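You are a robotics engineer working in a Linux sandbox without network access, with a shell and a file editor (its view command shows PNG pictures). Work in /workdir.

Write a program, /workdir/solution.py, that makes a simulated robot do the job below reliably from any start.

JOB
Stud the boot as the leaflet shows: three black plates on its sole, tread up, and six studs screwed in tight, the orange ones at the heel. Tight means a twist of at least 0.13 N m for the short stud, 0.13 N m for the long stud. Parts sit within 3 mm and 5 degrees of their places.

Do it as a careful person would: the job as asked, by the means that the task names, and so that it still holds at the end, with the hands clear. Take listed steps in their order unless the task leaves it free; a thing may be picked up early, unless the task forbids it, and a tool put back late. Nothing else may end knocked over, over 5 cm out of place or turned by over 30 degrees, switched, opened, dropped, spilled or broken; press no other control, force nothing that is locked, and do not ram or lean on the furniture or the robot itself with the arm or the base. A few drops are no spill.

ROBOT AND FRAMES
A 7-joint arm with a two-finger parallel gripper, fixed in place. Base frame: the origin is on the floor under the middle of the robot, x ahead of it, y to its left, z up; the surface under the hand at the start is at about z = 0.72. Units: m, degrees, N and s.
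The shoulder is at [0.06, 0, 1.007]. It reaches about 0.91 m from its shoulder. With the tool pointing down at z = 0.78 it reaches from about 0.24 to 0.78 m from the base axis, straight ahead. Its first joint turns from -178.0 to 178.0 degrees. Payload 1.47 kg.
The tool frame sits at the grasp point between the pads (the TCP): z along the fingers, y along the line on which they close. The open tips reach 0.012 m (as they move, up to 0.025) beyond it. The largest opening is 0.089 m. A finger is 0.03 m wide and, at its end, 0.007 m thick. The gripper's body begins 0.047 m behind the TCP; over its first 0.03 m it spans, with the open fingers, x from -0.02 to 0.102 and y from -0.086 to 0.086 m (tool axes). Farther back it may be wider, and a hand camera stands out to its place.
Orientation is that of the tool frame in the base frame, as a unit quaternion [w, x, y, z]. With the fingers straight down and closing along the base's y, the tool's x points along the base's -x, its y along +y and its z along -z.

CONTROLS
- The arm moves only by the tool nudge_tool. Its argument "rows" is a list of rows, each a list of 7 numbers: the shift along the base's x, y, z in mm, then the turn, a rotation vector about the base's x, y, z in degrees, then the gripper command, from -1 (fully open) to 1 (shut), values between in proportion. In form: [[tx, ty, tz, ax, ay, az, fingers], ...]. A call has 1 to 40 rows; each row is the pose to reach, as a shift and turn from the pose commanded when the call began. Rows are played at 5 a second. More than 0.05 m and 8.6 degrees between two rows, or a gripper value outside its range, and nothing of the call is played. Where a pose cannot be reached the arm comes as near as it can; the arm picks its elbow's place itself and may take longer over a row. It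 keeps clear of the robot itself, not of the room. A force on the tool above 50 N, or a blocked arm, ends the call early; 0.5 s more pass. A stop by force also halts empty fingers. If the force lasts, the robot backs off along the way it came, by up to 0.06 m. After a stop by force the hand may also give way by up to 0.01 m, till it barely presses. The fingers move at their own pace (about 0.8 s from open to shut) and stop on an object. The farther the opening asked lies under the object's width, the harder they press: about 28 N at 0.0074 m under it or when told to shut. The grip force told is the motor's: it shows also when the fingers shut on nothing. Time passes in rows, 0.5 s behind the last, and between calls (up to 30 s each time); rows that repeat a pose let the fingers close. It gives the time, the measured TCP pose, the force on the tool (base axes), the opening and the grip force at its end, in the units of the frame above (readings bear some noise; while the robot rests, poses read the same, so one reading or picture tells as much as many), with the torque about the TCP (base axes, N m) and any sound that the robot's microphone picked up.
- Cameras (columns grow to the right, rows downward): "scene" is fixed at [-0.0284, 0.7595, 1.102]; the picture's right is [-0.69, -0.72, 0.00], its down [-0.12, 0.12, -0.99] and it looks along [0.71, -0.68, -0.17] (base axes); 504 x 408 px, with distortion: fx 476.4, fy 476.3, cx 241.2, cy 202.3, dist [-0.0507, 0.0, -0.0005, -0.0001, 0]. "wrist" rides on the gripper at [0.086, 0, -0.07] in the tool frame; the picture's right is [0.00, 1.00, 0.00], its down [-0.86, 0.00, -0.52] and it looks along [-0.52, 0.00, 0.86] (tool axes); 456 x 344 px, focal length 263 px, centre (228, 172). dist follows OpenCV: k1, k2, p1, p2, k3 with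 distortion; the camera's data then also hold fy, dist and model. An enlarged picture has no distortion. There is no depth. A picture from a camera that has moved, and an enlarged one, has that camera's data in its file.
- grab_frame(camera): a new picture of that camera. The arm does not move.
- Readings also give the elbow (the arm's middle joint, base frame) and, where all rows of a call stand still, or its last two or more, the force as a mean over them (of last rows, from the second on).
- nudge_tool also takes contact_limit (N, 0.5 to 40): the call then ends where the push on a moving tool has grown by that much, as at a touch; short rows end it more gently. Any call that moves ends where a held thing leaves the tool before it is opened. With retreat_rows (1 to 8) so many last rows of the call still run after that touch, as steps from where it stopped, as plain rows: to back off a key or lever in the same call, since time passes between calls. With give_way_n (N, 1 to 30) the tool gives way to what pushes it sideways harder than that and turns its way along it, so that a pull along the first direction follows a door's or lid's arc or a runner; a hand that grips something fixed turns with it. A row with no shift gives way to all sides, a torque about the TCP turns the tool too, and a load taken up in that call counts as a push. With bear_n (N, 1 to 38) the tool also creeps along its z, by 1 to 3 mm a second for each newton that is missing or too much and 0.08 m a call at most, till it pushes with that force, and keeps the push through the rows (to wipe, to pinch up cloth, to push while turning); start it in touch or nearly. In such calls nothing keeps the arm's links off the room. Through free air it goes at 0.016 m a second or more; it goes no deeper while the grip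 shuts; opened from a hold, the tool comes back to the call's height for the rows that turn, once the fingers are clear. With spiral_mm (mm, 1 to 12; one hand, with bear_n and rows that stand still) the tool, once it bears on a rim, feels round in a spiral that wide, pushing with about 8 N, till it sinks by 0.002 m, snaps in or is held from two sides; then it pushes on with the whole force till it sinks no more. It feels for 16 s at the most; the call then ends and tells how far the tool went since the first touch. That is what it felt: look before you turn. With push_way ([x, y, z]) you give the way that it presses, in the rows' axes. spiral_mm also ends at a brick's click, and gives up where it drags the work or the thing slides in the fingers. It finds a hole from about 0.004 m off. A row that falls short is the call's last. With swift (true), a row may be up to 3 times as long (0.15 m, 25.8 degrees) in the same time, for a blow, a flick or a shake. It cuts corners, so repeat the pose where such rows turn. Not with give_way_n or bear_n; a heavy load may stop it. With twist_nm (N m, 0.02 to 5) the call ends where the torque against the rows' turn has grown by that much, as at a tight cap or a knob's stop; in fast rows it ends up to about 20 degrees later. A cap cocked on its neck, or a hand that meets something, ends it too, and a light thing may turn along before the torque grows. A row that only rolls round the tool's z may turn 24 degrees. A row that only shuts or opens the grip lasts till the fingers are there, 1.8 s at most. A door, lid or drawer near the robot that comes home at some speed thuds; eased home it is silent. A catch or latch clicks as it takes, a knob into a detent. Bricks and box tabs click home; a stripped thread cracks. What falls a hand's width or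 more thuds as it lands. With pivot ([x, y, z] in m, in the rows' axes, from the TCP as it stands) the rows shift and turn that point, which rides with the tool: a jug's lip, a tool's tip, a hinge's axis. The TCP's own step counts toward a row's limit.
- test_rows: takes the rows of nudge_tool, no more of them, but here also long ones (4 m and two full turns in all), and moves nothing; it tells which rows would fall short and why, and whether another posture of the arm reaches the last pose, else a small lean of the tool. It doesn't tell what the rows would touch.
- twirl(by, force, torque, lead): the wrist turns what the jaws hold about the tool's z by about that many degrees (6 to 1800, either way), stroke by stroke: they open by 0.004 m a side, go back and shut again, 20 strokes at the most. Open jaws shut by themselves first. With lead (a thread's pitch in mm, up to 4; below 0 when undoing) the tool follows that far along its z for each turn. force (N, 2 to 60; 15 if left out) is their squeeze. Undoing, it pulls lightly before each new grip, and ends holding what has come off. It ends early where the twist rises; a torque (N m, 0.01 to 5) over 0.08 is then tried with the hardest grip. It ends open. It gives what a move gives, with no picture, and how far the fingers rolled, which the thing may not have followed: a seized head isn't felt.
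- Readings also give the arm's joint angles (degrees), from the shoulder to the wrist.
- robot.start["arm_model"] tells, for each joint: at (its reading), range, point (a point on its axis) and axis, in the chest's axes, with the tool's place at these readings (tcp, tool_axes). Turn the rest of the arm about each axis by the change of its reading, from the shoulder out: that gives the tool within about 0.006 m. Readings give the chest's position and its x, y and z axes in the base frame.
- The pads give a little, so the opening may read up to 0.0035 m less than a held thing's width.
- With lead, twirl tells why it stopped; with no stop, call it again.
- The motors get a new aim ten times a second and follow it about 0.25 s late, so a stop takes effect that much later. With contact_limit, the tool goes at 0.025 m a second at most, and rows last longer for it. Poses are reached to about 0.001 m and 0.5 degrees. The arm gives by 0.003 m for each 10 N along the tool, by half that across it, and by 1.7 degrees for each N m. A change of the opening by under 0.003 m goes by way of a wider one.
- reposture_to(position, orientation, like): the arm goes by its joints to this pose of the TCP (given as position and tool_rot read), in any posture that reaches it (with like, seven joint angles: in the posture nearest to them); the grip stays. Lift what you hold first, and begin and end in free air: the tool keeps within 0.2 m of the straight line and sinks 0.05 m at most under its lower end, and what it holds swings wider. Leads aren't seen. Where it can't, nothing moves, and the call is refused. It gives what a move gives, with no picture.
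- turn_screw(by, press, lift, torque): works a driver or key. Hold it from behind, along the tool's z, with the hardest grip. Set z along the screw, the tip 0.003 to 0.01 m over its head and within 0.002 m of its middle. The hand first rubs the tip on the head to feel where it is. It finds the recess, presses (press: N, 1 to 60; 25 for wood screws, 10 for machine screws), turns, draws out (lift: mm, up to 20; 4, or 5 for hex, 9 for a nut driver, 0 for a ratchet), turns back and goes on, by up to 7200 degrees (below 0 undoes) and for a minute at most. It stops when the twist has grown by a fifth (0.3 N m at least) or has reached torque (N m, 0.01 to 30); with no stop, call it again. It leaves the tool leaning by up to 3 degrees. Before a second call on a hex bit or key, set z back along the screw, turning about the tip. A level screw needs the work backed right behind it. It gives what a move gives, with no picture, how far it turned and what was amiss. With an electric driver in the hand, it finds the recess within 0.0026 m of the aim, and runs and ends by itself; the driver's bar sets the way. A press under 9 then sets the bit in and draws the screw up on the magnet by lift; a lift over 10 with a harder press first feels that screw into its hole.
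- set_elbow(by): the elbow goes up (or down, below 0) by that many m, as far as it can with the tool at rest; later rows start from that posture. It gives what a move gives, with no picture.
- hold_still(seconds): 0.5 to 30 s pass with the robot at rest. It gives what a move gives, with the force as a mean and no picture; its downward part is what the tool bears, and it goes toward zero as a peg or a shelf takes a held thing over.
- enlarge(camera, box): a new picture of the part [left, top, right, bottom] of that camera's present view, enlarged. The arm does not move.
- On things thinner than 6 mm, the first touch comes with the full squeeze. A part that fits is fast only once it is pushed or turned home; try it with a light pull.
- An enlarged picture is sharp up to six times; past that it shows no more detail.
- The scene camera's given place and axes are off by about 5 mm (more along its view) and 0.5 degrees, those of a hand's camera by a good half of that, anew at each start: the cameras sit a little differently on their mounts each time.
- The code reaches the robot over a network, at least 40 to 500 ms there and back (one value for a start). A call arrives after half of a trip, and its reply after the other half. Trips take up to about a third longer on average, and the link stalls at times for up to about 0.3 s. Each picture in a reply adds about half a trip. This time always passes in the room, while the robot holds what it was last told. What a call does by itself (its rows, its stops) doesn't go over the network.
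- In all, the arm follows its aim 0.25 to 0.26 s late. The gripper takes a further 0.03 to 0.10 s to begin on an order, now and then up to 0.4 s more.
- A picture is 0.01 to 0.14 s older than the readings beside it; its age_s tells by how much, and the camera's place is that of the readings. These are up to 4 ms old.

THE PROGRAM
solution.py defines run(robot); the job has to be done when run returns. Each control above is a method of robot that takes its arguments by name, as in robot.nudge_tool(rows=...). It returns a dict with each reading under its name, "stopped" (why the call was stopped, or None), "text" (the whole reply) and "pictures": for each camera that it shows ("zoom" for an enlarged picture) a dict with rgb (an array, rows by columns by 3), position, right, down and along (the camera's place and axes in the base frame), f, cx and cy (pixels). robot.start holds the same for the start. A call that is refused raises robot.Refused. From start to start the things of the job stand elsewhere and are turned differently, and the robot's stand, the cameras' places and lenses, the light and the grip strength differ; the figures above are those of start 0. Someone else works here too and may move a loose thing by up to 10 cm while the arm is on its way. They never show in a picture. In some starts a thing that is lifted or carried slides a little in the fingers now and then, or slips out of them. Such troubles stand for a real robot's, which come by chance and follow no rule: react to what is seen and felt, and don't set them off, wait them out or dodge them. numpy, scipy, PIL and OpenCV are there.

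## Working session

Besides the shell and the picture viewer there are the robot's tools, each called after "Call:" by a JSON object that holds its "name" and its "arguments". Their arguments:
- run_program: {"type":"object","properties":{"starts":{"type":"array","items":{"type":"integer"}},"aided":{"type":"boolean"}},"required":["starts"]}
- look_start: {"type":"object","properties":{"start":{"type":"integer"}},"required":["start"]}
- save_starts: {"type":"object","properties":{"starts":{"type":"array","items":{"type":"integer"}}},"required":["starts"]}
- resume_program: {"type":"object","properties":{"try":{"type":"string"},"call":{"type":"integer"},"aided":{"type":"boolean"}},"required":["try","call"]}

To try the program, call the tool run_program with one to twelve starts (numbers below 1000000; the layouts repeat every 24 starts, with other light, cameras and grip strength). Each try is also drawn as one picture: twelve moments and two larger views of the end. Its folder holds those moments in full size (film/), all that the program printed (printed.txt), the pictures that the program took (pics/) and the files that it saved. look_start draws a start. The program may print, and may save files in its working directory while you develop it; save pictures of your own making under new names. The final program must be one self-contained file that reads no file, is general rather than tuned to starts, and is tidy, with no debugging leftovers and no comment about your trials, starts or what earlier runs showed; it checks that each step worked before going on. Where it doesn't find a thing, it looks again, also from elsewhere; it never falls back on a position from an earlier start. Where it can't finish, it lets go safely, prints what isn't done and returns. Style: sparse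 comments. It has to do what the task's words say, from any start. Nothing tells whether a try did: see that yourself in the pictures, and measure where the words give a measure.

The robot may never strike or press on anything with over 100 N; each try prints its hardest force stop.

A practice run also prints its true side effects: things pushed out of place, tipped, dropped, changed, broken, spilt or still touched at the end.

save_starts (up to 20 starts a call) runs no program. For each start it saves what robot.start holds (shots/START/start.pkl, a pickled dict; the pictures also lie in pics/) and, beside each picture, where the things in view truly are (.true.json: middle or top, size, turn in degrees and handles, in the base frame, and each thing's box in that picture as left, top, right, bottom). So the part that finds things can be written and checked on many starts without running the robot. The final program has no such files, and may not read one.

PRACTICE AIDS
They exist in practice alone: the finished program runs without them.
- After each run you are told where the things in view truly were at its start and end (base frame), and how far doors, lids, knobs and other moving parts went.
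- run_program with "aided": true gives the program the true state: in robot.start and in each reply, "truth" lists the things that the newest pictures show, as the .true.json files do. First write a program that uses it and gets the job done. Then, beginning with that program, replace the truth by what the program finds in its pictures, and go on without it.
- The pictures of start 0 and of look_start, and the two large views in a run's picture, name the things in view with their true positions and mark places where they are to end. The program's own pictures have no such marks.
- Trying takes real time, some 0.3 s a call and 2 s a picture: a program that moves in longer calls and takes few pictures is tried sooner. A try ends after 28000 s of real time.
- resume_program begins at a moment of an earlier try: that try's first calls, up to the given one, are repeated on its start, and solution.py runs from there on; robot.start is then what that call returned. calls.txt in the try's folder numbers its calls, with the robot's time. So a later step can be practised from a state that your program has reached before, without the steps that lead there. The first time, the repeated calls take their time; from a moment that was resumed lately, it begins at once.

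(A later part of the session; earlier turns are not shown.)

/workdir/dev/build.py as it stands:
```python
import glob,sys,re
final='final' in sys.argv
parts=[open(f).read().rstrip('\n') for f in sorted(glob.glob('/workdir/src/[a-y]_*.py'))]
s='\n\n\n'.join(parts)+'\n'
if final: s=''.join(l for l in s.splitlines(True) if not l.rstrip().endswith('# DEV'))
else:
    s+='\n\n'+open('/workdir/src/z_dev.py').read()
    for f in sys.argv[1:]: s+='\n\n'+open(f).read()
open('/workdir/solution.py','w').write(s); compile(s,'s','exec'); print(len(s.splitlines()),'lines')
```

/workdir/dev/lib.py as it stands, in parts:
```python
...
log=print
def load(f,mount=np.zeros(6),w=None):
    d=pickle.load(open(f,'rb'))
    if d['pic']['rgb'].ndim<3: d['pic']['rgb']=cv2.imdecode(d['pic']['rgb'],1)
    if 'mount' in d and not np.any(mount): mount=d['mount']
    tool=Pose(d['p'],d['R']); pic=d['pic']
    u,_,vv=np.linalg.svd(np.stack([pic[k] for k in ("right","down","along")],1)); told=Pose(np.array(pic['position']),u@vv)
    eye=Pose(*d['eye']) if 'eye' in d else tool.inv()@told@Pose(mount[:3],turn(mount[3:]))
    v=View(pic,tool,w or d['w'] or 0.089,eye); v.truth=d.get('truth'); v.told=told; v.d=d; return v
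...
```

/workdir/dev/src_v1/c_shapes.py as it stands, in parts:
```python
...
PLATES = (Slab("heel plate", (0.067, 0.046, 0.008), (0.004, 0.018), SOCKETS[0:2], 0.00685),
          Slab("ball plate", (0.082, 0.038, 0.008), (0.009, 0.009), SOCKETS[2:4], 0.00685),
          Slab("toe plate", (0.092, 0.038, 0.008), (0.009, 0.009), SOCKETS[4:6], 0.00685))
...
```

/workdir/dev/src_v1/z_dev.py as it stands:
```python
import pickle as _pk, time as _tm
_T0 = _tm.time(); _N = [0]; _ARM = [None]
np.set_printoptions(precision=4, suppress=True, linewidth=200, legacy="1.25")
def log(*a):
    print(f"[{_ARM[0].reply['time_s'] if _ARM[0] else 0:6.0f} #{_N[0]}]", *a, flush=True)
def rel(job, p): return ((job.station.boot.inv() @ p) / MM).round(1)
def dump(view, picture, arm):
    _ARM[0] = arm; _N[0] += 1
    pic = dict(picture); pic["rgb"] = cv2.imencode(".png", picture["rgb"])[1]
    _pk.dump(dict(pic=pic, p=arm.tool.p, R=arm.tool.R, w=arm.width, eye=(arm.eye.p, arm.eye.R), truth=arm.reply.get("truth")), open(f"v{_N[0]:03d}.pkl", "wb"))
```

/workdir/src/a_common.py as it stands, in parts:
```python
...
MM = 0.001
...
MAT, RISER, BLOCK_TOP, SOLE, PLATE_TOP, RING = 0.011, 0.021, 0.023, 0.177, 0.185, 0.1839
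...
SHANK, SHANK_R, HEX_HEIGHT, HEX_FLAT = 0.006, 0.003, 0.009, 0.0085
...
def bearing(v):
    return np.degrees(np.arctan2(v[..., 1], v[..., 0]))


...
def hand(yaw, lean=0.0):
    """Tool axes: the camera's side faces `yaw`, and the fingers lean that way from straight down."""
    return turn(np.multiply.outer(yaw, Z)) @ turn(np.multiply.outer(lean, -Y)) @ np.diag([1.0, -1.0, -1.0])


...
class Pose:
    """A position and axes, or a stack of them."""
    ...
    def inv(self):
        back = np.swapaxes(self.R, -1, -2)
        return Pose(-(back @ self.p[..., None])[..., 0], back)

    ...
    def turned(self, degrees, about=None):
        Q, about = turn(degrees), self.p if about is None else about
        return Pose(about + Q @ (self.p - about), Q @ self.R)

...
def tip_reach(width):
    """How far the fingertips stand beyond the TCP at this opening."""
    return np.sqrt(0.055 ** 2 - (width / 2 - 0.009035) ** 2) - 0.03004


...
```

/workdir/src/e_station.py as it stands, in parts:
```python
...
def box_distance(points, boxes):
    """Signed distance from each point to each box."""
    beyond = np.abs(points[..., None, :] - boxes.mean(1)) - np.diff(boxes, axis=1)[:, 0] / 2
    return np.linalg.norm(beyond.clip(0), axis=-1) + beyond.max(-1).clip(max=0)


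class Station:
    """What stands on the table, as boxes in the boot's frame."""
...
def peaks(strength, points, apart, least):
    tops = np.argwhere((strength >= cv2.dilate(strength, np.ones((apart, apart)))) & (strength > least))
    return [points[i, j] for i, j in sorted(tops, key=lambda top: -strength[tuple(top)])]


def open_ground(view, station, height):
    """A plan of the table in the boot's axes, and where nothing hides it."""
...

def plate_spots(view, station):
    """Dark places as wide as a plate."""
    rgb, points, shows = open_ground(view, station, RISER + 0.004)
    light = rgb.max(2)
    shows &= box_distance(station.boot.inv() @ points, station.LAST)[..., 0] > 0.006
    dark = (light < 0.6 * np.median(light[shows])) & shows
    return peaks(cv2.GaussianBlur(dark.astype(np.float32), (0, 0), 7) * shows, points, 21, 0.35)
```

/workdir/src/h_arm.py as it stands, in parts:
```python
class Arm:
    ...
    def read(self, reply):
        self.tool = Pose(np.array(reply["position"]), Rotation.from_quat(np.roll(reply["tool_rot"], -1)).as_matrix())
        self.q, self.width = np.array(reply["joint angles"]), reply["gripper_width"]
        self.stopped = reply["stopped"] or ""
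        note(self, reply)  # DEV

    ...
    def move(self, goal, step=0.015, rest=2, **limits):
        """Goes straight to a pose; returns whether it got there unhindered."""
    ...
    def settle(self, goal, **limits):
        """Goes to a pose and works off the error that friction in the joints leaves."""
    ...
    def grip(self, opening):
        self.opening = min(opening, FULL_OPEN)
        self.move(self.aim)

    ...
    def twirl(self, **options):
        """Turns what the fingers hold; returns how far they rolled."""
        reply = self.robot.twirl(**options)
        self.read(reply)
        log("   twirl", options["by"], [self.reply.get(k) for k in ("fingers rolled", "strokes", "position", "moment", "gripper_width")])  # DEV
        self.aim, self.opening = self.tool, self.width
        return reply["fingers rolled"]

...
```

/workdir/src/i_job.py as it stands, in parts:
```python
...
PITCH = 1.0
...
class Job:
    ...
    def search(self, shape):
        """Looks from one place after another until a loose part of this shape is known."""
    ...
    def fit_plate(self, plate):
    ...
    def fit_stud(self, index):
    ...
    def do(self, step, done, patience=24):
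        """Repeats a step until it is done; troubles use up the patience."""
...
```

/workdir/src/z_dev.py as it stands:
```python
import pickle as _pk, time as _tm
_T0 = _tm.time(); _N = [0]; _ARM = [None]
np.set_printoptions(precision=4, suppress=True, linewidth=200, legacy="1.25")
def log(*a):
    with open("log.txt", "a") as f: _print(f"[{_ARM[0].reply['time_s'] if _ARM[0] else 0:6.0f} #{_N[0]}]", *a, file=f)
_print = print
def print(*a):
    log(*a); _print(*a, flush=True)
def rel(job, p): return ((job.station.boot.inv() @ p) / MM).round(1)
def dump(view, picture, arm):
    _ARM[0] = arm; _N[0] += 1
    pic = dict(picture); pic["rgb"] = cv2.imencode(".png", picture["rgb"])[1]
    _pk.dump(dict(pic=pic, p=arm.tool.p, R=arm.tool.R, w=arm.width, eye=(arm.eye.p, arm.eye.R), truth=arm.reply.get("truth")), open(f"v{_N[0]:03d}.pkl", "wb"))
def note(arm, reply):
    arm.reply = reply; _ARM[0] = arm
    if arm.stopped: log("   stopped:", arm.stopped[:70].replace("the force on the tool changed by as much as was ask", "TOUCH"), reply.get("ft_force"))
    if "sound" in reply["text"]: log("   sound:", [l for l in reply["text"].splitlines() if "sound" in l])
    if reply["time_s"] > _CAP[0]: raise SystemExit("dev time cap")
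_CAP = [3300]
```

View /workdir/pics/a.png

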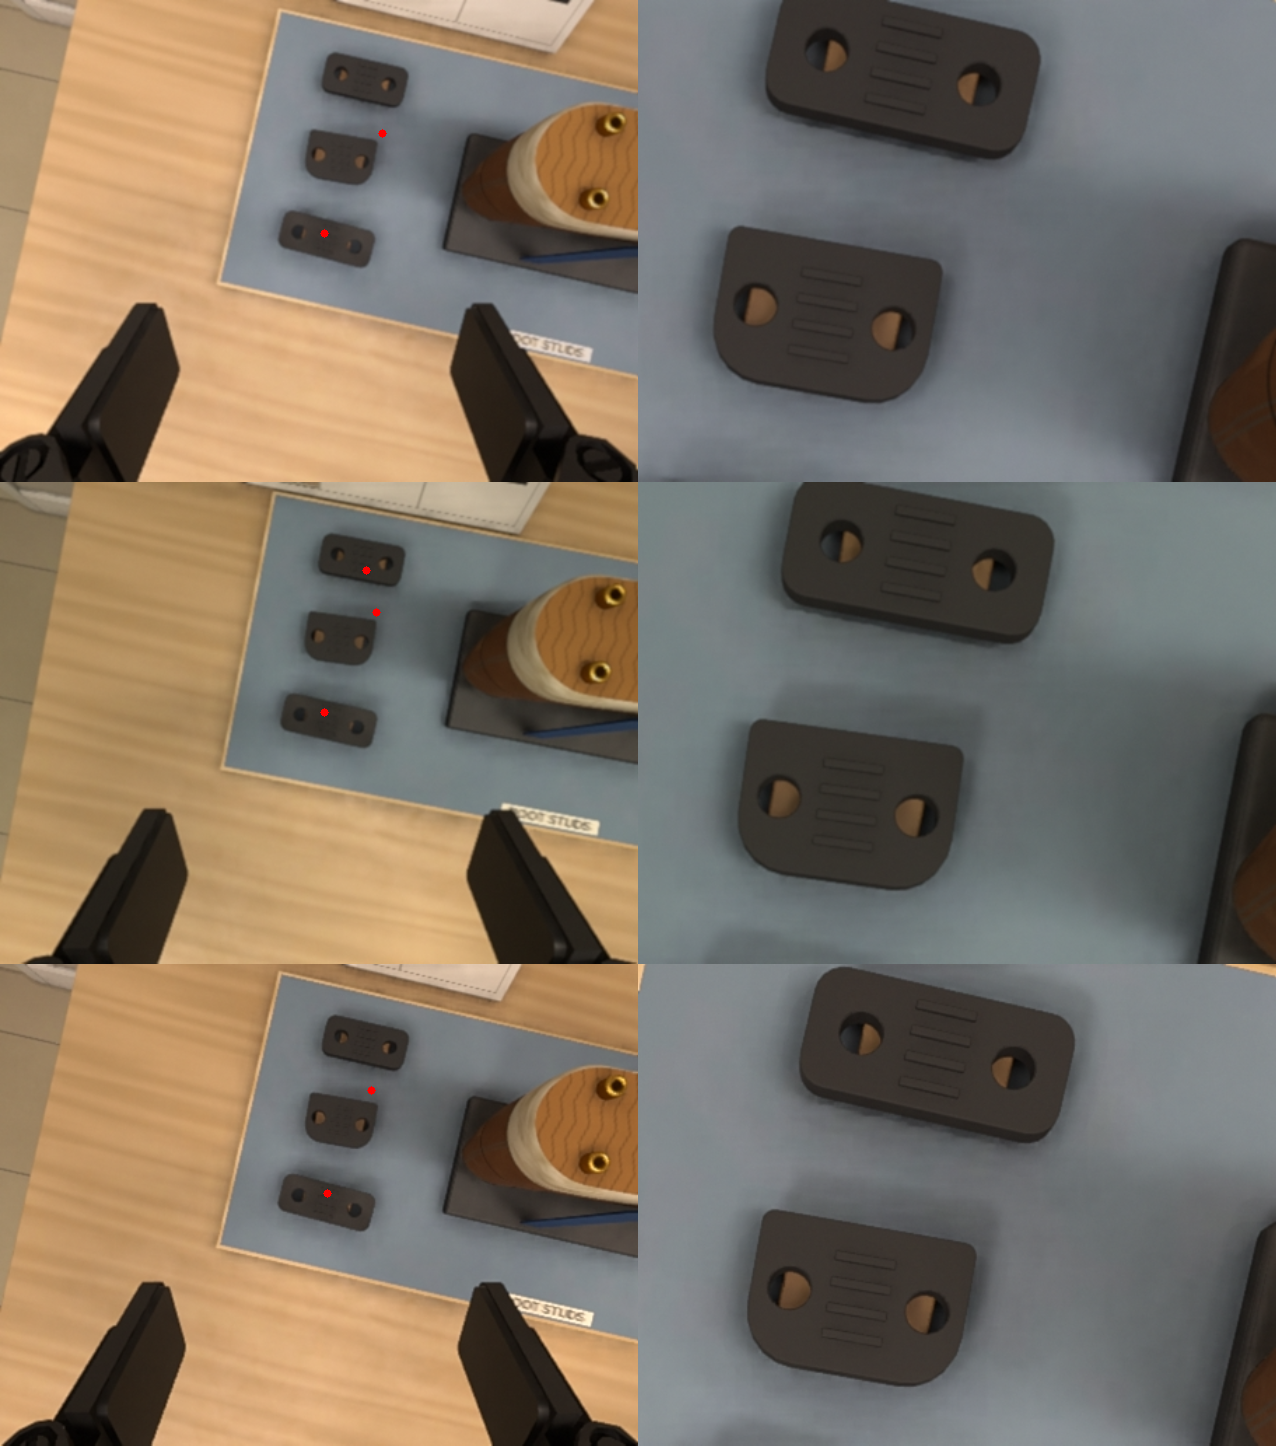

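```bash
cd /workdir && cat > /tmp/a.py <<'E'
exec(open('/workdir/dev/lib.py').read())
import re
def plate_spots2(view, station):
    """Places as wide as a plate that are darker than what lies to both sides of them."""
    rgb, points, shows = open_ground(view, station, RISER + 0.004)
    shows &= box_distance(station.boot.inv() @ points, station.LAST)[..., 0] > 0.004
    light = cv2.morphologyEx(np.log(rgb.max(2) + 10), cv2.MORPH_OPEN, np.ones((9, 9)))
    around = cv2.morphologyEx(light, cv2.MORPH_CLOSE, cv2.getStructuringElement(cv2.MORPH_ELLIPSE, (29, 29)))
    return peaks(cv2.GaussianBlur((around - light).clip(max=1) * shows, (0, 0), 7) * shows, points, 21, 0.15)
def plate_spots3(view, station):
    """Places as wide as a plate that are darker than what lies to both sides of them."""
    rgb, points, shows = open_ground(view, station, RISER + 0.004)
    shows &= box_distance(station.boot.inv() @ points, station.LAST)[..., 0] > 0.004
    light = np.log(rgb.max(2) + 10)
    around = cv2.morphologyEx(light, cv2.MORPH_CLOSE, cv2.getStructuringElement(cv2.MORPH_ELLIPSE, (29, 29)))
    return peaks(cv2.GaussianBlur((around - light).clip(max=1) * shows, (0, 0), 7) * shows, points, 21, 0.12)
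for d in sorted(glob.glob('runs/01[45]_start*')):
    t=open(d+'/log.txt').read() if os.path.exists(d+'/log.txt') else open(d+'/printed.txt').read()
    m=re.search(r'#(\d+)\] boot \[([^\]]*)\]',t); 
    if not m: print(d,'no log'); continue
    b=np.array(m[2].split(),float); n=int(m[1])+2
    st=Station(Pose(b,np.eye(3))); T=b[:2]+np.array([[-.075,.24],[.005,.2455],[.085,.238]])
    out=[]
    for f in (plate_spots,plate_spots2,plate_spots3):
        v=load(f'{d}/v{n:03d}.pkl'); S=np.array(f(v,st)); D=np.linalg.norm(S[:,None,:2]-T,axis=2)
        out.append(f"{len(S)} {D.argmin(0)} {(D.min(0)/MM).round().astype(int)}")
    print(d[5:],' | '.join(out))
E
python3 /tmp/a.py
```

```text
014_start24 4 [2 0 1] [8 8 8] | 3 [0 2 1] [11  2  9] | 3 [0 2 1] [11  2  3]
014_start25 4 [2 1 0] [ 6 10 14] | 3 [1 2 0] [7 1 1] | 3 [0 1 2] [ 7  3 13]
014_start26 4 [2 1 0] [7 3 3] | 3 [0 2 1] [13  1  7] | 4 [0 2 1] [13  2  3]
014_start27 3 [2 0 1] [3 6 8] | 3 [1 2 0] [2 3 2] | 4 [1 2 0] [4 1 2]
014_start28 3 [2 1 0] [ 7 13 13] | 3 [0 2 1] [10  4 12] | 5 [0 2 1] [9 3 3]
014_start29 3 [2 0 1] [ 6 13 11] | 3 [0 2 1] [9 1 7] | 3 [0 2 1] [9 2 5]
014_start30 3 [2 0 1] [3 3 3] | 3 [2 1 0] [5 1 2] | 5 [0 2 1] [5 1 3]
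014_start31 3 [2 1 0] [1 2 3] | 3 [2 0 1] [2 3 2] | 4 [0 2 1] [4 2 4]
014_start32 3 [2 0 1] [3 5 4] | 3 [1 2 0] [4 2 1] | 4 [0 2 1] [6 2 1]
014_start33 4 [2 1 0] [5 7 8] | 3 [1 2 0] [8 1 4] | 5 [1 2 0] [6 1 1]
014_start34 3 [2 1 0] [ 6 10  7] | 3 [1 2 0] [4 2 7] | 4 [1 2 0] [4 0 2]
014_start35 4 [2 0 1] [9 7 7] | 3 [0 2 1] [10  0  9] | 4 [0 2 1] [5 2 5]
015_start36 3 [2 1 0] [ 6 16 15] | 3 [0 2 1] [8 0 3] | 4 [0 2 1] [6 2 2]
015_start37 2 [1 0 0] [ 6 50 55] | 3 [1 2 0] [6 3 4] | 3 [1 2 0] [5 3 2]
015_start38 4 [2 1 0] [7 5 3] | 3 [0 2 1] [12  1  8] | 5 [2 0 1] [12  1  6]
015_start39 3 [2 0 1] [ 8 45 12] | 3 [1 2 0] [13  0 11] | 4 [1 2 0] [13  2  2]
015_start40 3 [2 0 1] [5 5 3] | 3 [1 2 0] [8 1 2] | 4 [1 2 0] [6 2 1]
015_start41 4 [2 0 1] [8 6 5] | 3 [1 2 0] [7 2 3] | 3 [0 2 1] [7 2 3]
015_start42 4 [2 1 0] [ 4 12 11] | 3 [0 2 1] [9 1 9] | 4 [1 2 0] [7 2 2]
015_start43 4 [2 1 0] [7 9 8] | 3 [1 2 0] [6 2 3] | 4 [2 1 0] [6 1 2]
015_start44 2 [1 0 0] [ 9 44 47] | 3 [0 2 1] [13  1 11] | 3 [1 2 0] [11  3 10]
015_start45 3 [2 0 1] [5 7 7] | 3 [1 2 0] [3 5 2] | 4 [1 2 0] [5 3 2]
015_start46 3 [2 0 1] [3 1 1] | 3 [2 1 0] [3 1 1] | 4 [0 2 1] [3 2 3]
015_start47 3 [2 1 0] [6 2 2] | 3 [1 2 0] [2 1 2] | 5 [1 2 0] [6 1 2]
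```

```bash
cd /workdir && cat > dev/x4.py <<'E'
_tighten = Job.tighten
def yaw(arm, socket):
    arm.robot.grab_frame(camera="wrist"); r = arm.robot.hold_still(seconds=0.5)
    out = [t for t in r["truth"] if "stud" in str(t.get("name")) and np.linalg.norm(np.array(t.get("middle", [0,0,0]))[:2] - socket[:2]) < 0.004]
    return [{k: v for k, v in t.items() if k not in ("box", "size", "name")} for t in out]
def mom(arm, n=5):
    return round(float(np.mean([arm.robot.hold_still(seconds=0.5)["moment"][2] for _ in range(n)])), 3)
def tighten(self, shape, socket):
    ok = _tighten(self, shape, socket); arm = self.arm
    log("   probe start", round(bearing(arm.tool.R[:, 0]), 1), yaw(arm, socket))
    if len(self.fitted) == 1:
        for tq in (0.2, 0.25, 0.3, 0.3, 0.35, 0.4, 0.5, 0.7, 1.0):
            arm.settle(Pose(socket + (0.0055 + tip_reach(2 * HEX_FLAT)) * Z, hand(bearing(arm.tool.R[:, 0]))), contact_limit=5)
            r = arm.twirl(by=60, lead=PITCH, torque=tq)
            log("   probe twirl", tq, r, round(bearing(arm.tool.R[:, 0]), 1), yaw(arm, socket)); log(arm.reply["text"][:600])
    else:
        arm.grip(0); arm.grip(0); base = arm.aim
        for a in [0, -1, -2, -4, -6, -8, -10, -13, -16, -20, -24, -28, -24, -20, -16, -12, -8, -4, 0, 4, 8, 12, 16]:
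            arm.move(base.turned(a * Z), rest=2)
            log("   probe", a, round(bearing(arm.tool.R[:, 0]), 1), mom(arm), arm.width, arm.reply["grip_force"], yaw(arm, socket))
        arm.grip(0.026)
    return ok
Job.tighten = tighten
def work(self):
    self.do(self.find_station, lambda: self.calibrated, 6)
    k = 0 if self.station.boot.p[1] < 0.1 else 1
    self.do(lambda: self.fit_plate(PLATES[k]), lambda: PLATES[k] in self.fitted)
    for index in (2 * k, 2 * k + 1):
        self.do(lambda: self.fit_stud(index), lambda: index in self.fitted)
Job.work = work
E
python3 - <<'E'
import pickle
d=pickle.load(open('/workdir/runs/015_start41/v090.pkl','rb')); print(d['truth'][:3])
E
```

```text
[{'name': 'toe plate', 'centre': [0.603, -0.049, 0.902], 'size': [0.038, 0.092, 0.01], 'yaw': -90.0, 'tilt': 2, 'foot_top_z': [0.896, 0.908]}, {'name': 'heel plate', 'centre': [0.605, 0.122, 0.902], 'size': [0.046, 0.067, 0.01], 'yaw': -90.0, 'tilt': 0, 'foot_top_z': [0.897, 0.907]}, {'name': 'ball plate', 'centre': [0.605, 0.002, 0.902], 'size': [0.038, 0.082, 0.01], 'yaw': -90.0, 'tilt': 0, 'foot_top_z': [0.897, 0.907]}]
```

```bash
cd /workdir && python3 - <<'E'
import re
p='src/e_station.py'; s=open(p).read()
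i=s.index('def plate_spots')
s=s[:i]+'''def plate_spots(view, station):
    """Places as wide as a plate that are darker than what lies round them."""
    rgb, points, shows = open_ground(view, station, RISER + 0.004)
    shows &= box_distance(station.boot.inv() @ points, station.LAST)[..., 0] > 0.004
    light = np.log(rgb.max(2) + 10)
    around = cv2.morphologyEx(light, cv2.MORPH_CLOSE, cv2.getStructuringElement(cv2.MORPH_ELLIPSE, (29, 29)))
    return peaks(cv2.GaussianBlur((around - light).clip(max=1) * shows, (0, 0), 7) * shows, points, 21, 0.12)
'''
open(p,'w').write(s)
p='dev/x4.py'; s=open(p).read()
s=s.replace('t.get("middle", [0,0,0])','t.get("centre", [0,0,0])')
s=s.replace('''    out = [t for t in r["truth"] if "stud" in str(t.get("name")) and np.linalg.norm(np.array(t.get("centre", [0,0,0]))[:2] - socket[:2]) < 0.004]
    return [{k: v for k, v in t.items() if k not in ("box", "size", "name")} for t in out]''','''    out = [t for t in r["truth"] if np.linalg.norm(np.array(t.get("centre", [0,0,0]))[:2] - socket[:2]) < 0.03]
    return [(t["name"][:5], t["yaw"], t.get("tilt"), t["foot_top_z"][0]) for t in out]''')
open(p,'w').write(s)
E
python3 dev/build.py dev/x4.py; python3 - <<'E'
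import pickle
for n in (60,75,89):
    d=pickle.load(open(f'/workdir/runs/015_start41/v0{n}.pkl','rb')); print([(t['name'],t['yaw'],t.get('tilt')) for t in d['truth']])
E
```

```text
1602 lines
[('toe plate', -90.0, 2), ('heel plate', -90.0, 0), ('ball plate', -90.0, 0), ('short stud', -11.0, 90), ('short stud', -47.0, 0), ('short stud', -56.0, 0), ('short stud', -69.0, 0), ('long stud', 143.0, 0), ('long stud', -36.0, 0), ('boot on its last', -90.0, 0), ('boot stud work board', -90.0, 0), ('leaflet', -91.0, 0)]
[('toe plate', -90.0, 2), ('heel plate', -90.0, 0), ('ball plate', -90.0, 0), ('short stud', -11.0, 90), ('short stud', -47.0, 0), ('short stud', -47.0, 0), ('short stud', -169.0, 0), ('long stud', 143.0, 0), ('long stud', -36.0, 0), ('boot on its last', -90.0, 0), ('boot stud work board', -90.0, 0)]
[('toe plate', -90.0, 2), ('heel plate', -90.0, 0), ('ball plate', -90.0, 0), ('short stud', -151.0, 0), ('short stud', -47.0, 0), ('short stud', -46.0, 0), ('short stud', -169.0, 0), ('long stud', 143.0, 0), ('long stud', -36.0, 0), ('boot on its last', -90.0, 0), ('boot stud work board', -90.0, 0)]
```

Call:
{"name": "run_program", "arguments": {"starts": [37,41,44,43], "aided": true}}

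```text
start 37: the program ran to its end; ended at 1039 s after 468 calls; force stops 0; side effects: none; picture: runs/016_start37/film.png
truly, at the start (base frame, m): toe plate middle [0.53, 0.26, 0.746], turned -2.0 degrees; heel plate middle [0.61, 0.265, 0.746], turned 3.0 degrees; ball plate middle [0.69, 0.258, 0.746], turned 0.0 degrees; short stud middle [0.518, -0.212, 0.739], turned -92.0 degrees; short stud middle [0.617, -0.19, 0.748], turned -73.0 degrees; short stud middle [0.672, -0.349, 0.731], turned 34.0 degrees; short stud middle [0.736, -0.332, 0.731], turned -51.0 degrees; long stud middle [0.596, -0.385, 0.729], turned 11.0 degrees; long stud middle [0.804, -0.157, 0.729], turned 100.0 degrees; boot on its last middle [0.605, 0.02, 0.818], turned -90.0 degrees
truly, at the end (base frame, m): toe plate middle [0.53, 0.26, 0.746], turned -2.0 degrees; heel plate middle [0.604, 0.123, 0.902], turned -91.0 degrees; ball plate middle [0.69, 0.258, 0.746], turned 0.0 degrees; short stud middle [0.518, -0.212, 0.739], turned -92.0 degrees; short stud middle [0.617, -0.19, 0.748], turned -73.0 degrees; short stud middle [0.672, -0.349, 0.731], turned 34.0 degrees; short stud middle [0.736, -0.332, 0.731], turned -51.0 degrees; long stud middle [0.583, 0.123, 0.913], turned -168.0 degrees; long stud middle [0.626, 0.123, 0.913], turned 39.0 degrees; boot on its last middle [0.604, 0.021, 0.818], turned -90.0 degrees; boot stud work board middle [0.605, 0.02, 0.731], turned -90.0 degrees
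The boot is studded.

start 41: the program ran to its end; ended at 951 s after 419 calls; force stops 0; side effects: none; picture: runs/016_start41/film.png
truly, at the start (base frame, m): toe plate middle [0.53, 0.26, 0.746], turned -2.0 degrees; heel plate middle [0.61, 0.265, 0.746], turned 3.0 degrees; ball plate middle [0.69, 0.258, 0.746], turned 0.0 degrees; short stud middle [0.577, -0.154, 0.739], turned -11.0 degrees; short stud middle [0.617, -0.19, 0.748], turned -73.0 degrees; short stud middle [0.617, -0.252, 0.748], turned -56.0 degrees; short stud middle [0.721, -0.269, 0.742], turned -69.0 degrees; long stud middle [0.57, -0.284, 0.745], turned 35.0 degrees; long stud middle [0.747, -0.11, 0.745], turned -64.0 degrees; boot on its last middle [0.605, 0.02, 0.818], turned -90.0 degrees
truly, at the end (base frame, m): toe plate middle [0.53, 0.26, 0.746], turned -2.0 degrees; heel plate middle [0.605, 0.123, 0.902], turned -91.0 degrees; ball plate middle [0.69, 0.258, 0.746], turned 0.0 degrees; short stud middle [0.577, -0.154, 0.739], turned -11.0 degrees; short stud middle [0.617, -0.19, 0.748], turned -73.0 degrees; short stud middle [0.617, -0.252, 0.748], turned -56.0 degrees; short stud middle [0.721, -0.269, 0.742], turned -69.0 degrees; long stud middle [0.626, 0.123, 0.913], turned 99.0 degrees; long stud middle [0.583, 0.123, 0.913], turned -48.0 degrees; boot on its last middle [0.604, 0.021, 0.818], turned -90.0 degrees; boot stud work board middle [0.605, 0.02, 0.731], turned -90.0 degrees
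The boot is studded.

start 44: the program ran to its end; ended at 892 s after 454 calls; force stops 0; side effects: none; picture: runs/016_start44/film.png
truly, at the start (base frame, m): toe plate middle [0.53, 0.26, 0.746], turned -2.0 degrees; heel plate middle [0.61, 0.265, 0.746], turned 3.0 degrees; ball plate middle [0.69, 0.258, 0.746], turned 0.0 degrees; short stud middle [0.48, -0.206, 0.742], turned 159.0 degrees; short stud middle [0.576, -0.152, 0.739], turned 179.0 degrees; short stud middle [0.588, -0.316, 0.742], turned -58.0 degrees; short stud middle [0.719, -0.227, 0.742], turned 148.0 degrees; long stud middle [0.516, -0.33, 0.734], turned 92.0 degrees; long stud middle [0.692, -0.156, 0.745], turned -54.0 degrees; boot on its last middle [0.605, 0.02, 0.818], turned -90.0 degrees
truly, at the end (base frame, m): toe plate middle [0.53, 0.26, 0.746], turned -2.0 degrees; heel plate middle [0.606, 0.122, 0.902], turned -91.0 degrees; ball plate middle [0.69, 0.258, 0.746], turned 0.0 degrees; short stud middle [0.48, -0.206, 0.742], turned 159.0 degrees; short stud middle [0.576, -0.152, 0.739], turned 179.0 degrees; short stud middle [0.588, -0.316, 0.742], turned -58.0 degrees; short stud middle [0.719, -0.227, 0.742], turned 148.0 degrees; long stud middle [0.627, 0.122, 0.913], turned 160.0 degrees; long stud middle [0.584, 0.122, 0.913], turned -169.0 degrees; boot on its last middle [0.605, 0.02, 0.818], turned -90.0 degrees; boot stud work board middle [0.605, 0.02, 0.731], turned -90.0 degrees
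The boot is studded.

start 43: the program ran to its end; ended at 806 s after 402 calls; force stops 0; side effects: none; picture: runs/016_start43/film.png
truly, at the start (base frame, m): toe plate middle [0.53, 0.46, 0.746], turned -2.0 degrees; heel plate middle [0.61, 0.466, 0.746], turned 3.0 degrees; ball plate middle [0.69, 0.458, 0.746], turned 0.0 degrees; short stud middle [0.555, 0.01, 0.748], turned -90.0 degrees; short stud middle [0.617, 0.044, 0.742], turned -167.0 degrees; short stud middle [0.655, -0.088, 0.739], turned 12.0 degrees; short stud middle [0.777, -0.062, 0.731], turned 35.0 degrees; long stud middle [0.592, -0.13, 0.734], turned -149.0 degrees; long stud middle [0.747, 0.06, 0.745], turned 141.0 degrees; boot on its last middle [0.605, 0.22, 0.818], turned -90.0 degrees
truly, at the end (base frame, m): toe plate middle [0.53, 0.46, 0.746], turned -2.0 degrees; heel plate middle [0.61, 0.466, 0.746], turned 3.0 degrees; ball plate middle [0.605, 0.202, 0.902], turned -91.0 degrees; short stud middle [0.581, 0.202, 0.911], turned -97.0 degrees; short stud middle [0.655, -0.088, 0.739], turned 12.0 degrees; short stud middle [0.629, 0.202, 0.911], turned 46.0 degrees; long stud middle [0.592, -0.13, 0.734], turned -149.0 degrees; long stud middle [0.747, 0.06, 0.745], turned 141.0 degrees; boot on its last middle [0.605, 0.22, 0.818], turned -90.0 degrees; boot stud work board middle [0.605, 0.22, 0.731], turned -90.0 degrees
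The boot is studded.
```

```bash
cd /workdir && for s in 41 43; do echo == $s; grep -E "probe|sound|twirl|stopped: the|crack" runs/016_start$s/log.txt | grep -v "^twirl" | sed -e "s/('heel '[^)]*), //; s/('ball '[^)]*), //; s/, ('boot '[^)]*)//g" | cut -c1-150; done; grep -A12 "probe twirl 1.0" runs/016_start41/log.txt | cut -c1-250
```

```text
== 41
[   204 #29]    twirl 600 [600.0, 5, [0.5835, 0.1226, 0.9349], [-0.02, 0.01, 0.0], 0.0258]
[   247 #30]    twirl 600 [600.0, 5, [0.5835, 0.1227, 0.9371], [0.0, 0.02, 0.0], 0.0258]
[   295 #31]    twirl 600 [600.0, 5, [0.5833, 0.1222, 0.9345], [0.01, 0.03, -0.03], 0.0258]
[   312 #32]    stopped: the twist at the wrist rose to the torque asked for [0.2, 0.8, 0.3]
[   312 #32]    twirl 600 [2.0, 2, [0.5842, 0.1224, 0.9354], [-0.02, 0.0, 0.03], 0.0258]
[   312 #33]    probe start -3.2 [('long ', -34.0, 0, 0.899)]
[   327 #33]    stopped: the twist at the wrist rose to the torque asked for [0.5, 0.1, -0.2]
[   327 #33]    twirl 60 [1.0, 2, [0.5838, 0.1224, 0.9353], [0.02, 0.03, -0.03], 0.0258]
[   327 #33]    probe twirl 0.2 1.0 -7.5 [('long ', -38.0, 0, 0.899)]
stopped: the twist at the wrist rose to the torque asked for
[   341 #33]    stopped: the twist at the wrist rose to the torque asked for [-0.8, -0.8, -0.9]
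[   341 #33]    twirl 60 [2.0, 2, [0.5839, 0.1223, 0.9352], [-0.07, 0.01, 0.01], 0.0258]
[   341 #33]    probe twirl 0.25 2.0 -13.6 [('long ', -43.0, 0, 0.899)]
stopped: the twist at the wrist rose to the torque asked for
[   360 #33]    twirl 60 [60.0, 3, [0.5834, 0.1225, 0.9354], [0.02, 0.0, -0.01], 0.0258]
[   360 #33]    probe twirl 0.3 60.0 -75.3 [('long ', -44.0, 0, 0.899)]
[   381 #33]    twirl 60 [60.0, 3, [0.5835, 0.1223, 0.9356], [0.01, 0.01, -0.02], 0.0258]
[   381 #33]    probe twirl 0.3 60.0 -136.8 [('long ', -45.0, 0, 0.899)]
[   400 #33]    twirl 60 [60.0, 1, [0.5829, 0.122, 0.9355], [-0.01, 0.0, -0.06], 0.0262]
[   400 #33]    probe twirl 0.35 60.0 -141.7 [('long ', -46.0, 0, 0.899)]
[   416 #33]    twirl 60 [60.0, 1, [0.5834, 0.1225, 0.9352], [-0.01, 0.03, -0.03], 0.0273]
[   416 #33]    probe twirl 0.4 60.0 -140.3 [('long ', -47.0, 0, 0.899)]
[   434 #33]    twirl 60 [60.0, 1, [0.5839, 0.1229, 0.935], [-0.02, 0.0, -0.01], 0.0273]
[   434 #33]    probe twirl 0.5 60.0 -139.0 [('long ', -47.0, 0, 0.899)]
[   454 #33]    twirl 60 [60.0, 1, [0.5831, 0.1235, 0.935], [0.02, 0.04, -0.02], 0.0266]
[   454 #33]    probe twirl 0.7 60.0 -143.8 [('long ', -48.0, 0, 0.899)]
[   473 #33]    twirl 60 [60.0, 1, [0.5836, 0.1224, 0.9355], [0.02, 0.01, -0.01], 0.027]
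[   473 #33]    probe twirl 1.0 60.0 -142.1 [('long ', -48.0, 0, 0.899)]
[   607 #41]    twirl 600 [600.0, 5, [0.6261, 0.123, 0.9364], [-0.04, -0.01, 0.01], 0.0261]
[   651 #42]    twirl 600 [600.0, 5, [0.6271, 0.1227, 0.9379], [-0.01, 0.01, -0.02], 0.0261]
[   699 #43]    twirl 600 [600.0, 5, [0.6272, 0.1227, 0.9354], [0.01, 0.02, -0.02], 0.0261]
[   712 #44]    stopped: the twist at the wrist rose to the torque asked for [-0.3, 0.5, -0.4]
[   712 #44]    twirl 600 [11.0, 2, [0.6265, 0.1225, 0.9359], [0.01, 0.02, -0.01], 0.0261]
[   712 #45]    probe start -6.5 [('long ', 83.0, 0, 0.899)]
[   720 #45]    probe 0 -6.7 -0.006 0.0173 26.0 [('long ', 83.0, 0, 0.899)]
[   729 #45]    probe -1 -7.5 0.032 0.0168 25.9 [('long ', 83.0, 0, 0.899)]
[   739 #45]    probe -2 -8.3 0.068 0.0173 26.0 [('long ', 82.0, 0, 0.899)]
[   749 #45]    probe -4 -10.2 0.062 0.0173 26.2 [('long ', 81.0, 0, 0.899)]
[   758 #45]    probe -6 -12.1 0.052 0.0173 26.2 [('long ', 79.0, 0, 0.899)]
[   769 #45]    probe -8 -14.1 0.112 0.0173 26.1 [('long ', 78.0, 0, 0.899)]
[   779 #45]    probe -10 -15.9 0.1 0.0173 25.6 [('long ', 76.0, 0, 0.899)]
[   788 #45]    probe -13 -18.8 0.158 0.0177 25.7 [('long ', 74.0, 0, 0.899)]
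[   798 #45]    probe -16 -21.9 0.152 0.0177 26.3 [('long ', 72.0, 0, 0.899)]
[   809 #45]    probe -20 -26.1 0.112 0.0178 26.0 [('long ', 71.0, 0, 0.899)]
[   818 #45]    probe -24 -30.1 0.106 0.0182 25.7 [('long ', 71.0, 0, 0.899)]
[   828 #45]    probe -28 -34.1 0.108 0.0187 26.1 [('long ', 70.0, 0, 0.899)]
[   838 #45]    probe -24 -30.5 0.086 0.0183 25.9 [('long ', 70.0, 0, 0.899)]
[   848 #45]    probe -20 -26.5 0.102 0.018 25.4 [('long ', 70.0, 0, 0.899)]
[   857 #45]    probe -16 -22.6 0.096 0.0171 26.1 [('long ', 70.0, 0, 0.899)]
[   867 #45]    probe -12 -18.6 -0.092 0.0171 26.1 [('long ', 70.0, 0, 0.899)]
[   877 #45]    probe -8 -15.1 -0.17 0.0177 25.8 [('long ', 72.0, 0, 0.899)]
[   886 #45]    probe -4 -11.0 -0.144 0.0177 25.9 [('long ', 77.0, 0, 0.899)]
[   896 #45]    probe 0 -6.7 -0.054 0.0173 25.7 [('long ', 82.0, 0, 0.899)]
[   906 #45]    probe 4 -2.6 -0.034 0.0173 25.9 [('long ', 86.0, 0, 0.899)]
[   916 #45]    probe 8 1.4 -0.008 0.0173 25.8 [('long ', 91.0, 0, 0.899)]
[   925 #45]    probe 12 5.5 -0.01 0.0173 25.7 [('long ', 95.0, 0, 0.899)]
[   935 #45]    probe 16 9.5 -0.008 0.0167 26.0 [('long ', 99.0, 0, 0.899)]
== 43
[   196 #38]    twirl 600 [600.0, 5, [0.5809, 0.2022, 0.9358], [0.02, 0.0, 0.0], 0.0258]
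[   237 #39]    twirl 600 [600.0, 5, [0.5809, 0.2018, 0.9365], [-0.01, 0.01, -0.05], 0.0258]
[   285 #40]    twirl 600 [600.0, 5, [0.581, 0.2022, 0.9343], [-0.03, 0.0, 0.01], 0.0258]
[   298 #41]    stopped: the twist at the wrist rose to the torque asked for [0.5, 0.0, 1.1]
[   298 #41]    twirl 600 [2.0, 2, [0.581, 0.2019, 0.9352], [0.03, -0.01, -0.03], 0.0258]
[   298 #42]    probe start 6.0 [('short', -85.0, 0, 0.899)]
[   312 #42]    stopped: the twist at the wrist rose to the torque asked for [-0.2, -0.4, 0.4]
[   312 #42]    twirl 60 [2.0, 2, [0.5813, 0.2019, 0.9352], [0.0, -0.02, 0.01], 0.0258]
[   312 #42]    probe twirl 0.2 2.0 0.9 [('short', -90.0, 0, 0.899)]
stopped: the twist at the wrist rose to the torque asked for
[   327 #42]    stopped: the twist at the wrist rose to the torque asked for [-1.0, -0.8, 0.0]
[   327 #42]    twirl 60 [2.0, 2, [0.5802, 0.2021, 0.9348], [-0.03, 0.01, 0.0], 0.0258]
[   327 #42]    probe twirl 0.25 2.0 -4.5 [('short', -93.0, 0, 0.899)]
stopped: the twist at the wrist rose to the torque asked for
[   344 #42]    twirl 60 [60.0, 3, [0.5814, 0.2018, 0.935], [0.0, 0.01, 0.0], 0.0258]
[   344 #42]    probe twirl 0.3 60.0 -65.1 [('short', -95.0, 0, 0.899)]
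[   357 #42]    stopped: the twist at the wrist rose to the torque asked for [-0.7, -0.3, -1.1]
[   357 #42]    twirl 60 [2.0, 2, [0.5811, 0.2024, 0.935], [0.01, 0.0, 0.01], 0.0258]
[   357 #42]    probe twirl 0.3 2.0 -67.8 [('short', -95.0, 0, 0.899)]
stopped: the twist at the wrist rose to the torque asked for
[   370 #42]    twirl 60 [60.0, 1, [0.5808, 0.202, 0.9357], [-0.01, -0.03, -0.02], 0.0258]
[   370 #42]    probe twirl 0.35 60.0 -127.3 [('short', -95.0, 0, 0.899)]
[   384 #42]    twirl 60 [60.0, 1, [0.5805, 0.2015, 0.9357], [0.01, -0.03, 0.03], 0.0263]
[   384 #42]    probe twirl 0.4 60.0 -132.0 [('short', -96.0, 0, 0.899)]
[   400 #42]    twirl 60 [60.0, 1, [0.5808, 0.2018, 0.9352], [-0.01, 0.02, -0.01], 0.0268]
[   400 #42]    probe twirl 0.5 60.0 -136.7 [('short', -97.0, 0, 0.899)]
[   415 #42]    twirl 60 [60.0, 1, [0.5815, 0.2015, 0.9351], [0.02, 0.0, 0.02], 0.0277]
[   415 #42]    probe twirl 0.7 60.0 -135.3 [('short', -97.0, 0, 0.899)]
[   430 #42]    twirl 60 [60.0, 1, [0.5813, 0.2022, 0.9348], [0.03, -0.01, 0.01], 0.0277]
[   430 #42]    probe twirl 1.0 60.0 -134.1 [('short', -97.0, 0, 0.899)]
[   517 #45]    twirl 600 [600.0, 5, [0.6291, 0.2016, 0.9352], [0.01, 0.01, 0.0], 0.0262]
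[   560 #46]    twirl 600 [600.0, 5, [0.6292, 0.2022, 0.9356], [0.01, 0.02, -0.03], 0.0262]
[   608 #47]    twirl 600 [600.0, 5, [0.6291, 0.202, 0.9348], [0.03, 0.0, 0.02], 0.0262]
[   621 #48]    stopped: the twist at the wrist rose to the torque asked for [-1.1, 0.9, 0.5]
[   621 #48]    twirl 600 [11.0, 2, [0.6292, 0.2019, 0.9358], [0.01, -0.02, -0.01], 0.0262]
[   621 #49]    probe start 1.1 [('short', 30.0, 0, 0.899)]
[   626 #49]    probe 0 1.1 -0.028 0.0171 27.7 [('short', 31.0, 0, 0.899)]
[   634 #49]    probe -1 0.2 0.024 0.0168 27.7 [('short', 31.0, 0, 0.899)]
[   642 #49]    probe -2 -0.5 0.054 0.0171 29.0 [('short', 30.0, 0, 0.899)]
[   649 #49]    probe -4 -2.5 0.1 0.0171 28.1 [('short', 29.0, 0, 0.899)]
[   657 #49]    probe -6 -4.2 0.124 0.0171 27.7 [('short', 27.0, 0, 0.899)]
[   664 #49]    probe -8 -6.3 0.122 0.0171 27.9 [('short', 26.0, 0, 0.899)]
[   672 #49]    probe -10 -8.4 0.156 0.018 27.7 [('short', 24.0, 0, 0.899)]
[   679 #49]    probe -13 -11.4 0.16 0.0177 27.8 [('short', 23.0, 0, 0.899)]
[   687 #49]    probe -16 -14.5 0.118 0.0178 28.1 [('short', 22.0, 0, 0.899)]
[   695 #49]    probe -20 -18.4 0.13 0.0184 28.2 [('short', 22.0, 0, 0.899)]
[   702 #49]    probe -24 -22.3 0.124 0.019 27.5 [('short', 21.0, 0, 0.899)]
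[   710 #49]    probe -28 -26.3 0.12 0.0189 27.7 [('short', 20.0, 0, 0.899)]
[   717 #49]    probe -24 -23.0 0.078 0.0187 28.0 [('short', 20.0, 0, 0.899)]
[   725 #49]    probe -20 -18.6 0.098 0.0183 27.8 [('short', 20.0, 0, 0.899)]
[   732 #49]    probe -16 -14.7 0.156 0.0174 27.9 [('short', 19.0, 0, 0.899)]
[   740 #49]    probe -12 -11.0 0.034 0.017 27.9 [('short', 19.0, 0, 0.899)]
[   748 #49]    probe -8 -7.5 -0.088 0.017 28.4 [('short', 21.0, 0, 0.899)]
[   755 #49]    probe -4 -3.4 -0.118 0.0175 27.8 [('short', 24.0, 0, 0.899)]
[   763 #49]    probe 0 0.7 -0.07 0.0172 28.0 [('short', 29.0, 0, 0.899)]
[   770 #49]    probe 4 4.8 -0.07 0.0172 27.4 [('short', 34.0, 0, 0.899)]
[   778 #49]    probe 8 8.9 -0.046 0.0172 27.9 [('short', 38.0, 0, 0.899)]
[   786 #49]    probe 12 13.1 -0.03 0.0172 28.3 [('short', 42.0, 0, 0.899)]
[   793 #49]    probe 16 16.9 -0.014 0.0172 28.1 [('short', 46.0, 0, 0.899)]
[   473 #33]    probe twirl 1.0 60.0 -142.1 [('heel ', -91.0, 0, 0.897), ('long ', -48.0, 0, 0.899)]
[   473 #33] time_s: 473.2
position: [0.5836, 0.1224, 0.9355]
tool_rot: [-0.003, -0.325, 0.946, 0.002]
ft_force: [0.1, -0.3, 0.1]
mean force: [0.04, 0.21, 0.04]
moment: [0.02, 0.01, -0.01]
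gripper_width: 0.027
grip_force: 0.1
joint angles: [22.0, 14.9, -9.8, 103.7, 3.0, 62.1, 153.1]
elbow: [0.1795, 0.0383, 1.277]
chest position: [0.0001, 0.0001, 1.007]
chest axes: [[1.0, 0.0, 0.0], [0.0, 1.0, 0.0], [0.0, 0.0, 1.0]]
```

```bash
cd /workdir && for s in 37 44; do echo == $s; grep -E "probe|sound|crack" runs/016_start$s/log.txt | sed -e "s/('heel '[^)]*), //; s/('ball '[^)]*), //; s/, ('boot '[^)]*)//g" | cut -c1-150; done
```

```text
== 37
[   372 #45]    probe start -4.9 [('long ', -156.0, 0, 0.899)]
[   387 #45]    probe twirl 0.2 2.0 -8.9 [('long ', -160.0, 0, 0.899)]
[   402 #45]    probe twirl 0.25 2.0 -14.3 [('long ', -164.0, 0, 0.899)]
[   419 #45]    probe twirl 0.3 60.0 -76.2 [('long ', -165.0, 0, 0.899)]
[   434 #45]    probe twirl 0.3 1.0 -78.1 [('long ', -166.0, 0, 0.899)]
[   447 #45]    probe twirl 0.35 60.0 -138.2 [('long ', -166.0, 0, 0.899)]
[   467 #45]    probe twirl 0.4 60.0 -143.2 [('long ', -167.0, 0, 0.899)]
[   483 #45]    probe twirl 0.5 60.0 -142.0 [('long ', -167.0, 0, 0.899)]
[   500 #45]    probe twirl 0.7 60.0 -140.4 [('long ', -168.0, 0, 0.899)]
[   518 #45]    probe twirl 1.0 60.0 -139.0 [('long ', -168.0, 0, 0.899)]
[   797 #60]    probe start -6.1 [('long ', 23.0, 0, 0.899)]
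[   804 #60]    probe 0 -6.1 -0.056 0.0169 25.6 [('long ', 24.0, 0, 0.899)]
[   814 #60]    probe -1 -6.7 0.042 0.0169 25.0 [('long ', 23.0, 0, 0.899)]
[   824 #60]    probe -2 -7.7 0.08 0.0173 25.1 [('long ', 23.0, 0, 0.899)]
[   834 #60]    probe -4 -9.8 0.056 0.0173 24.7 [('long ', 21.0, 0, 0.899)]
[   844 #60]    probe -6 -11.6 0.084 0.0173 24.9 [('long ', 20.0, 0, 0.899)]
[   853 #60]    probe -8 -13.6 0.098 0.0173 25.5 [('long ', 18.0, 0, 0.899)]
[   863 #60]    probe -10 -15.5 0.104 0.0173 25.2 [('long ', 16.0, 0, 0.899)]
[   873 #60]    probe -13 -18.6 0.168 0.0175 24.6 [('long ', 14.0, 0, 0.899)]
[   883 #60]    probe -16 -21.3 0.184 0.0176 25.2 [('long ', 12.0, 0, 0.899)]
[   893 #60]    probe -20 -25.4 0.138 0.0179 24.8 [('long ', 11.0, 0, 0.899)]
[   903 #60]    probe -24 -29.7 0.11 0.0183 24.8 [('long ', 11.0, 0, 0.899)]
[   913 #60]    probe -28 -33.6 0.12 0.0188 25.0 [('long ', 10.0, 0, 0.899)]
[   923 #60]    probe -24 -30.0 0.092 0.0185 24.8 [('long ', 10.0, 0, 0.899)]
[   933 #60]    probe -20 -26.0 0.106 0.0181 25.1 [('long ', 10.0, 0, 0.899)]
[   943 #60]    probe -16 -22.0 0.12 0.0173 24.7 [('long ', 10.0, 0, 0.899)]
[   953 #60]    probe -12 -18.4 -0.036 0.0173 24.8 [('long ', 11.0, 0, 0.899)]
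[   962 #60]    probe -8 -14.6 -0.136 0.0178 25.1 [('long ', 13.0, 0, 0.899)]
[   972 #60]    probe -4 -10.4 -0.134 0.0176 25.0 [('long ', 18.0, 0, 0.899)]
[   982 #60]    probe 0 -6.3 -0.032 0.0173 25.1 [('long ', 22.0, 0, 0.899)]
[   992 #60]    probe 4 -2.1 -0.03 0.0173 24.7 [('long ', 27.0, 0, 0.899)]
[  1002 #60]    probe 8 1.7 0.0 0.0173 25.3 [('long ', 31.0, 0, 0.899)]
[  1012 #60]    probe 12 5.7 0.016 0.0173 25.4 [('long ', 35.0, 0, 0.899)]
[  1022 #60]    probe 16 9.8 -0.006 0.0167 24.8 [('long ', 39.0, 0, 0.899)]
== 44
[   336 #37]    probe start -3.2 [('long ', -154.0, 0, 0.899)]
[   350 #37]    probe twirl 0.2 2.0 -5.8 [('long ', -157.0, 0, 0.899)]
[   363 #37]    probe twirl 0.25 2.0 -10.7 [('long ', -162.0, 0, 0.899)]
[   378 #37]    probe twirl 0.3 2.0 -17.4 [('long ', -166.0, 0, 0.899)]
[   392 #37]    probe twirl 0.3 1.0 -18.5 [('long ', -166.0, 0, 0.899)]
[   402 #37]    probe twirl 0.35 60.0 -78.6 [('long ', -167.0, 0, 0.899)]
[   412 #37]    probe twirl 0.4 60.0 -138.5 [('long ', -168.0, 0, 0.899)]
[   428 #37]    probe twirl 0.5 60.0 -143.4 [('long ', -168.0, 0, 0.899)]
[   443 #37]    probe twirl 0.7 60.0 -141.5 [('long ', -169.0, 0, 0.899)]
[   461 #37]    probe twirl 1.0 60.0 -140.4 [('long ', -169.0, 0, 0.899)]
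[   696 #48]    probe start -5.6 [('long ', 144.0, 0, 0.899)]
[   701 #48]    probe 0 -5.6 -0.012 0.0167 28.3 [('long ', 144.0, 0, 0.899)]
[   709 #48]    probe -1 -6.5 0.062 0.0167 27.8 [('long ', 144.0, 0, 0.899)]
[   717 #48]    probe -2 -7.3 0.034 0.0172 27.1 [('long ', 143.0, 0, 0.899)]
[   725 #48]    probe -4 -9.2 0.106 0.0172 28.1 [('long ', 142.0, 0, 0.899)]
[   733 #48]    probe -6 -11.4 0.066 0.0172 27.4 [('long ', 140.0, 0, 0.899)]
[   741 #48]    probe -8 -13.2 0.112 0.0172 27.8 [('long ', 138.0, 0, 0.899)]
[   749 #48]    probe -10 -14.9 0.14 0.0172 27.9 [('long ', 137.0, 0, 0.899)]
[   757 #48]    probe -13 -17.9 0.148 0.0178 28.1 [('long ', 134.0, 0, 0.899)]
[   765 #48]    probe -16 -20.9 0.164 0.0177 28.0 [('long ', 132.0, 0, 0.899)]
[   773 #48]    probe -20 -25.0 0.134 0.0179 28.2 [('long ', 131.0, 0, 0.899)]
[   781 #48]    probe -24 -29.0 0.138 0.0182 27.9 [('long ', 131.0, 0, 0.899)]
[   790 #48]    probe -28 -33.2 0.088 0.0186 27.9 [('long ', 130.0, 0, 0.899)]
[   798 #48]    probe -24 -29.7 0.11 0.0185 27.9 [('long ', 130.0, 0, 0.899)]
[   806 #48]    probe -20 -25.5 0.122 0.0177 27.7 [('long ', 130.0, 0, 0.899)]
[   814 #48]    probe -16 -21.6 0.084 0.017 28.0 [('long ', 130.0, 0, 0.899)]
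[   822 #48]    probe -12 -18.3 -0.09 0.017 27.5 [('long ', 131.0, 0, 0.899)]
[   830 #48]    probe -8 -14.1 -0.116 0.0177 27.5 [('long ', 134.0, 0, 0.899)]
[   838 #48]    probe -4 -10.0 -0.074 0.0172 28.4 [('long ', 138.0, 0, 0.899)]
[   847 #48]    probe 0 -6.0 -0.084 0.0172 27.8 [('long ', 143.0, 0, 0.899)]
[   855 #48]    probe 4 -1.8 -0.068 0.0172 28.3 [('long ', 147.0, 0, 0.899)]
[   863 #48]    probe 8 2.6 -0.03 0.0172 28.4 [('long ', 152.0, 0, 0.899)]
[   871 #48]    probe 12 6.4 -0.008 0.0172 27.8 [('long ', 156.0, 0, 0.899)]
[   879 #48]    probe 16 10.4 0.008 0.0172 28.1 [('long ', 160.0, 0, 0.899)]
```

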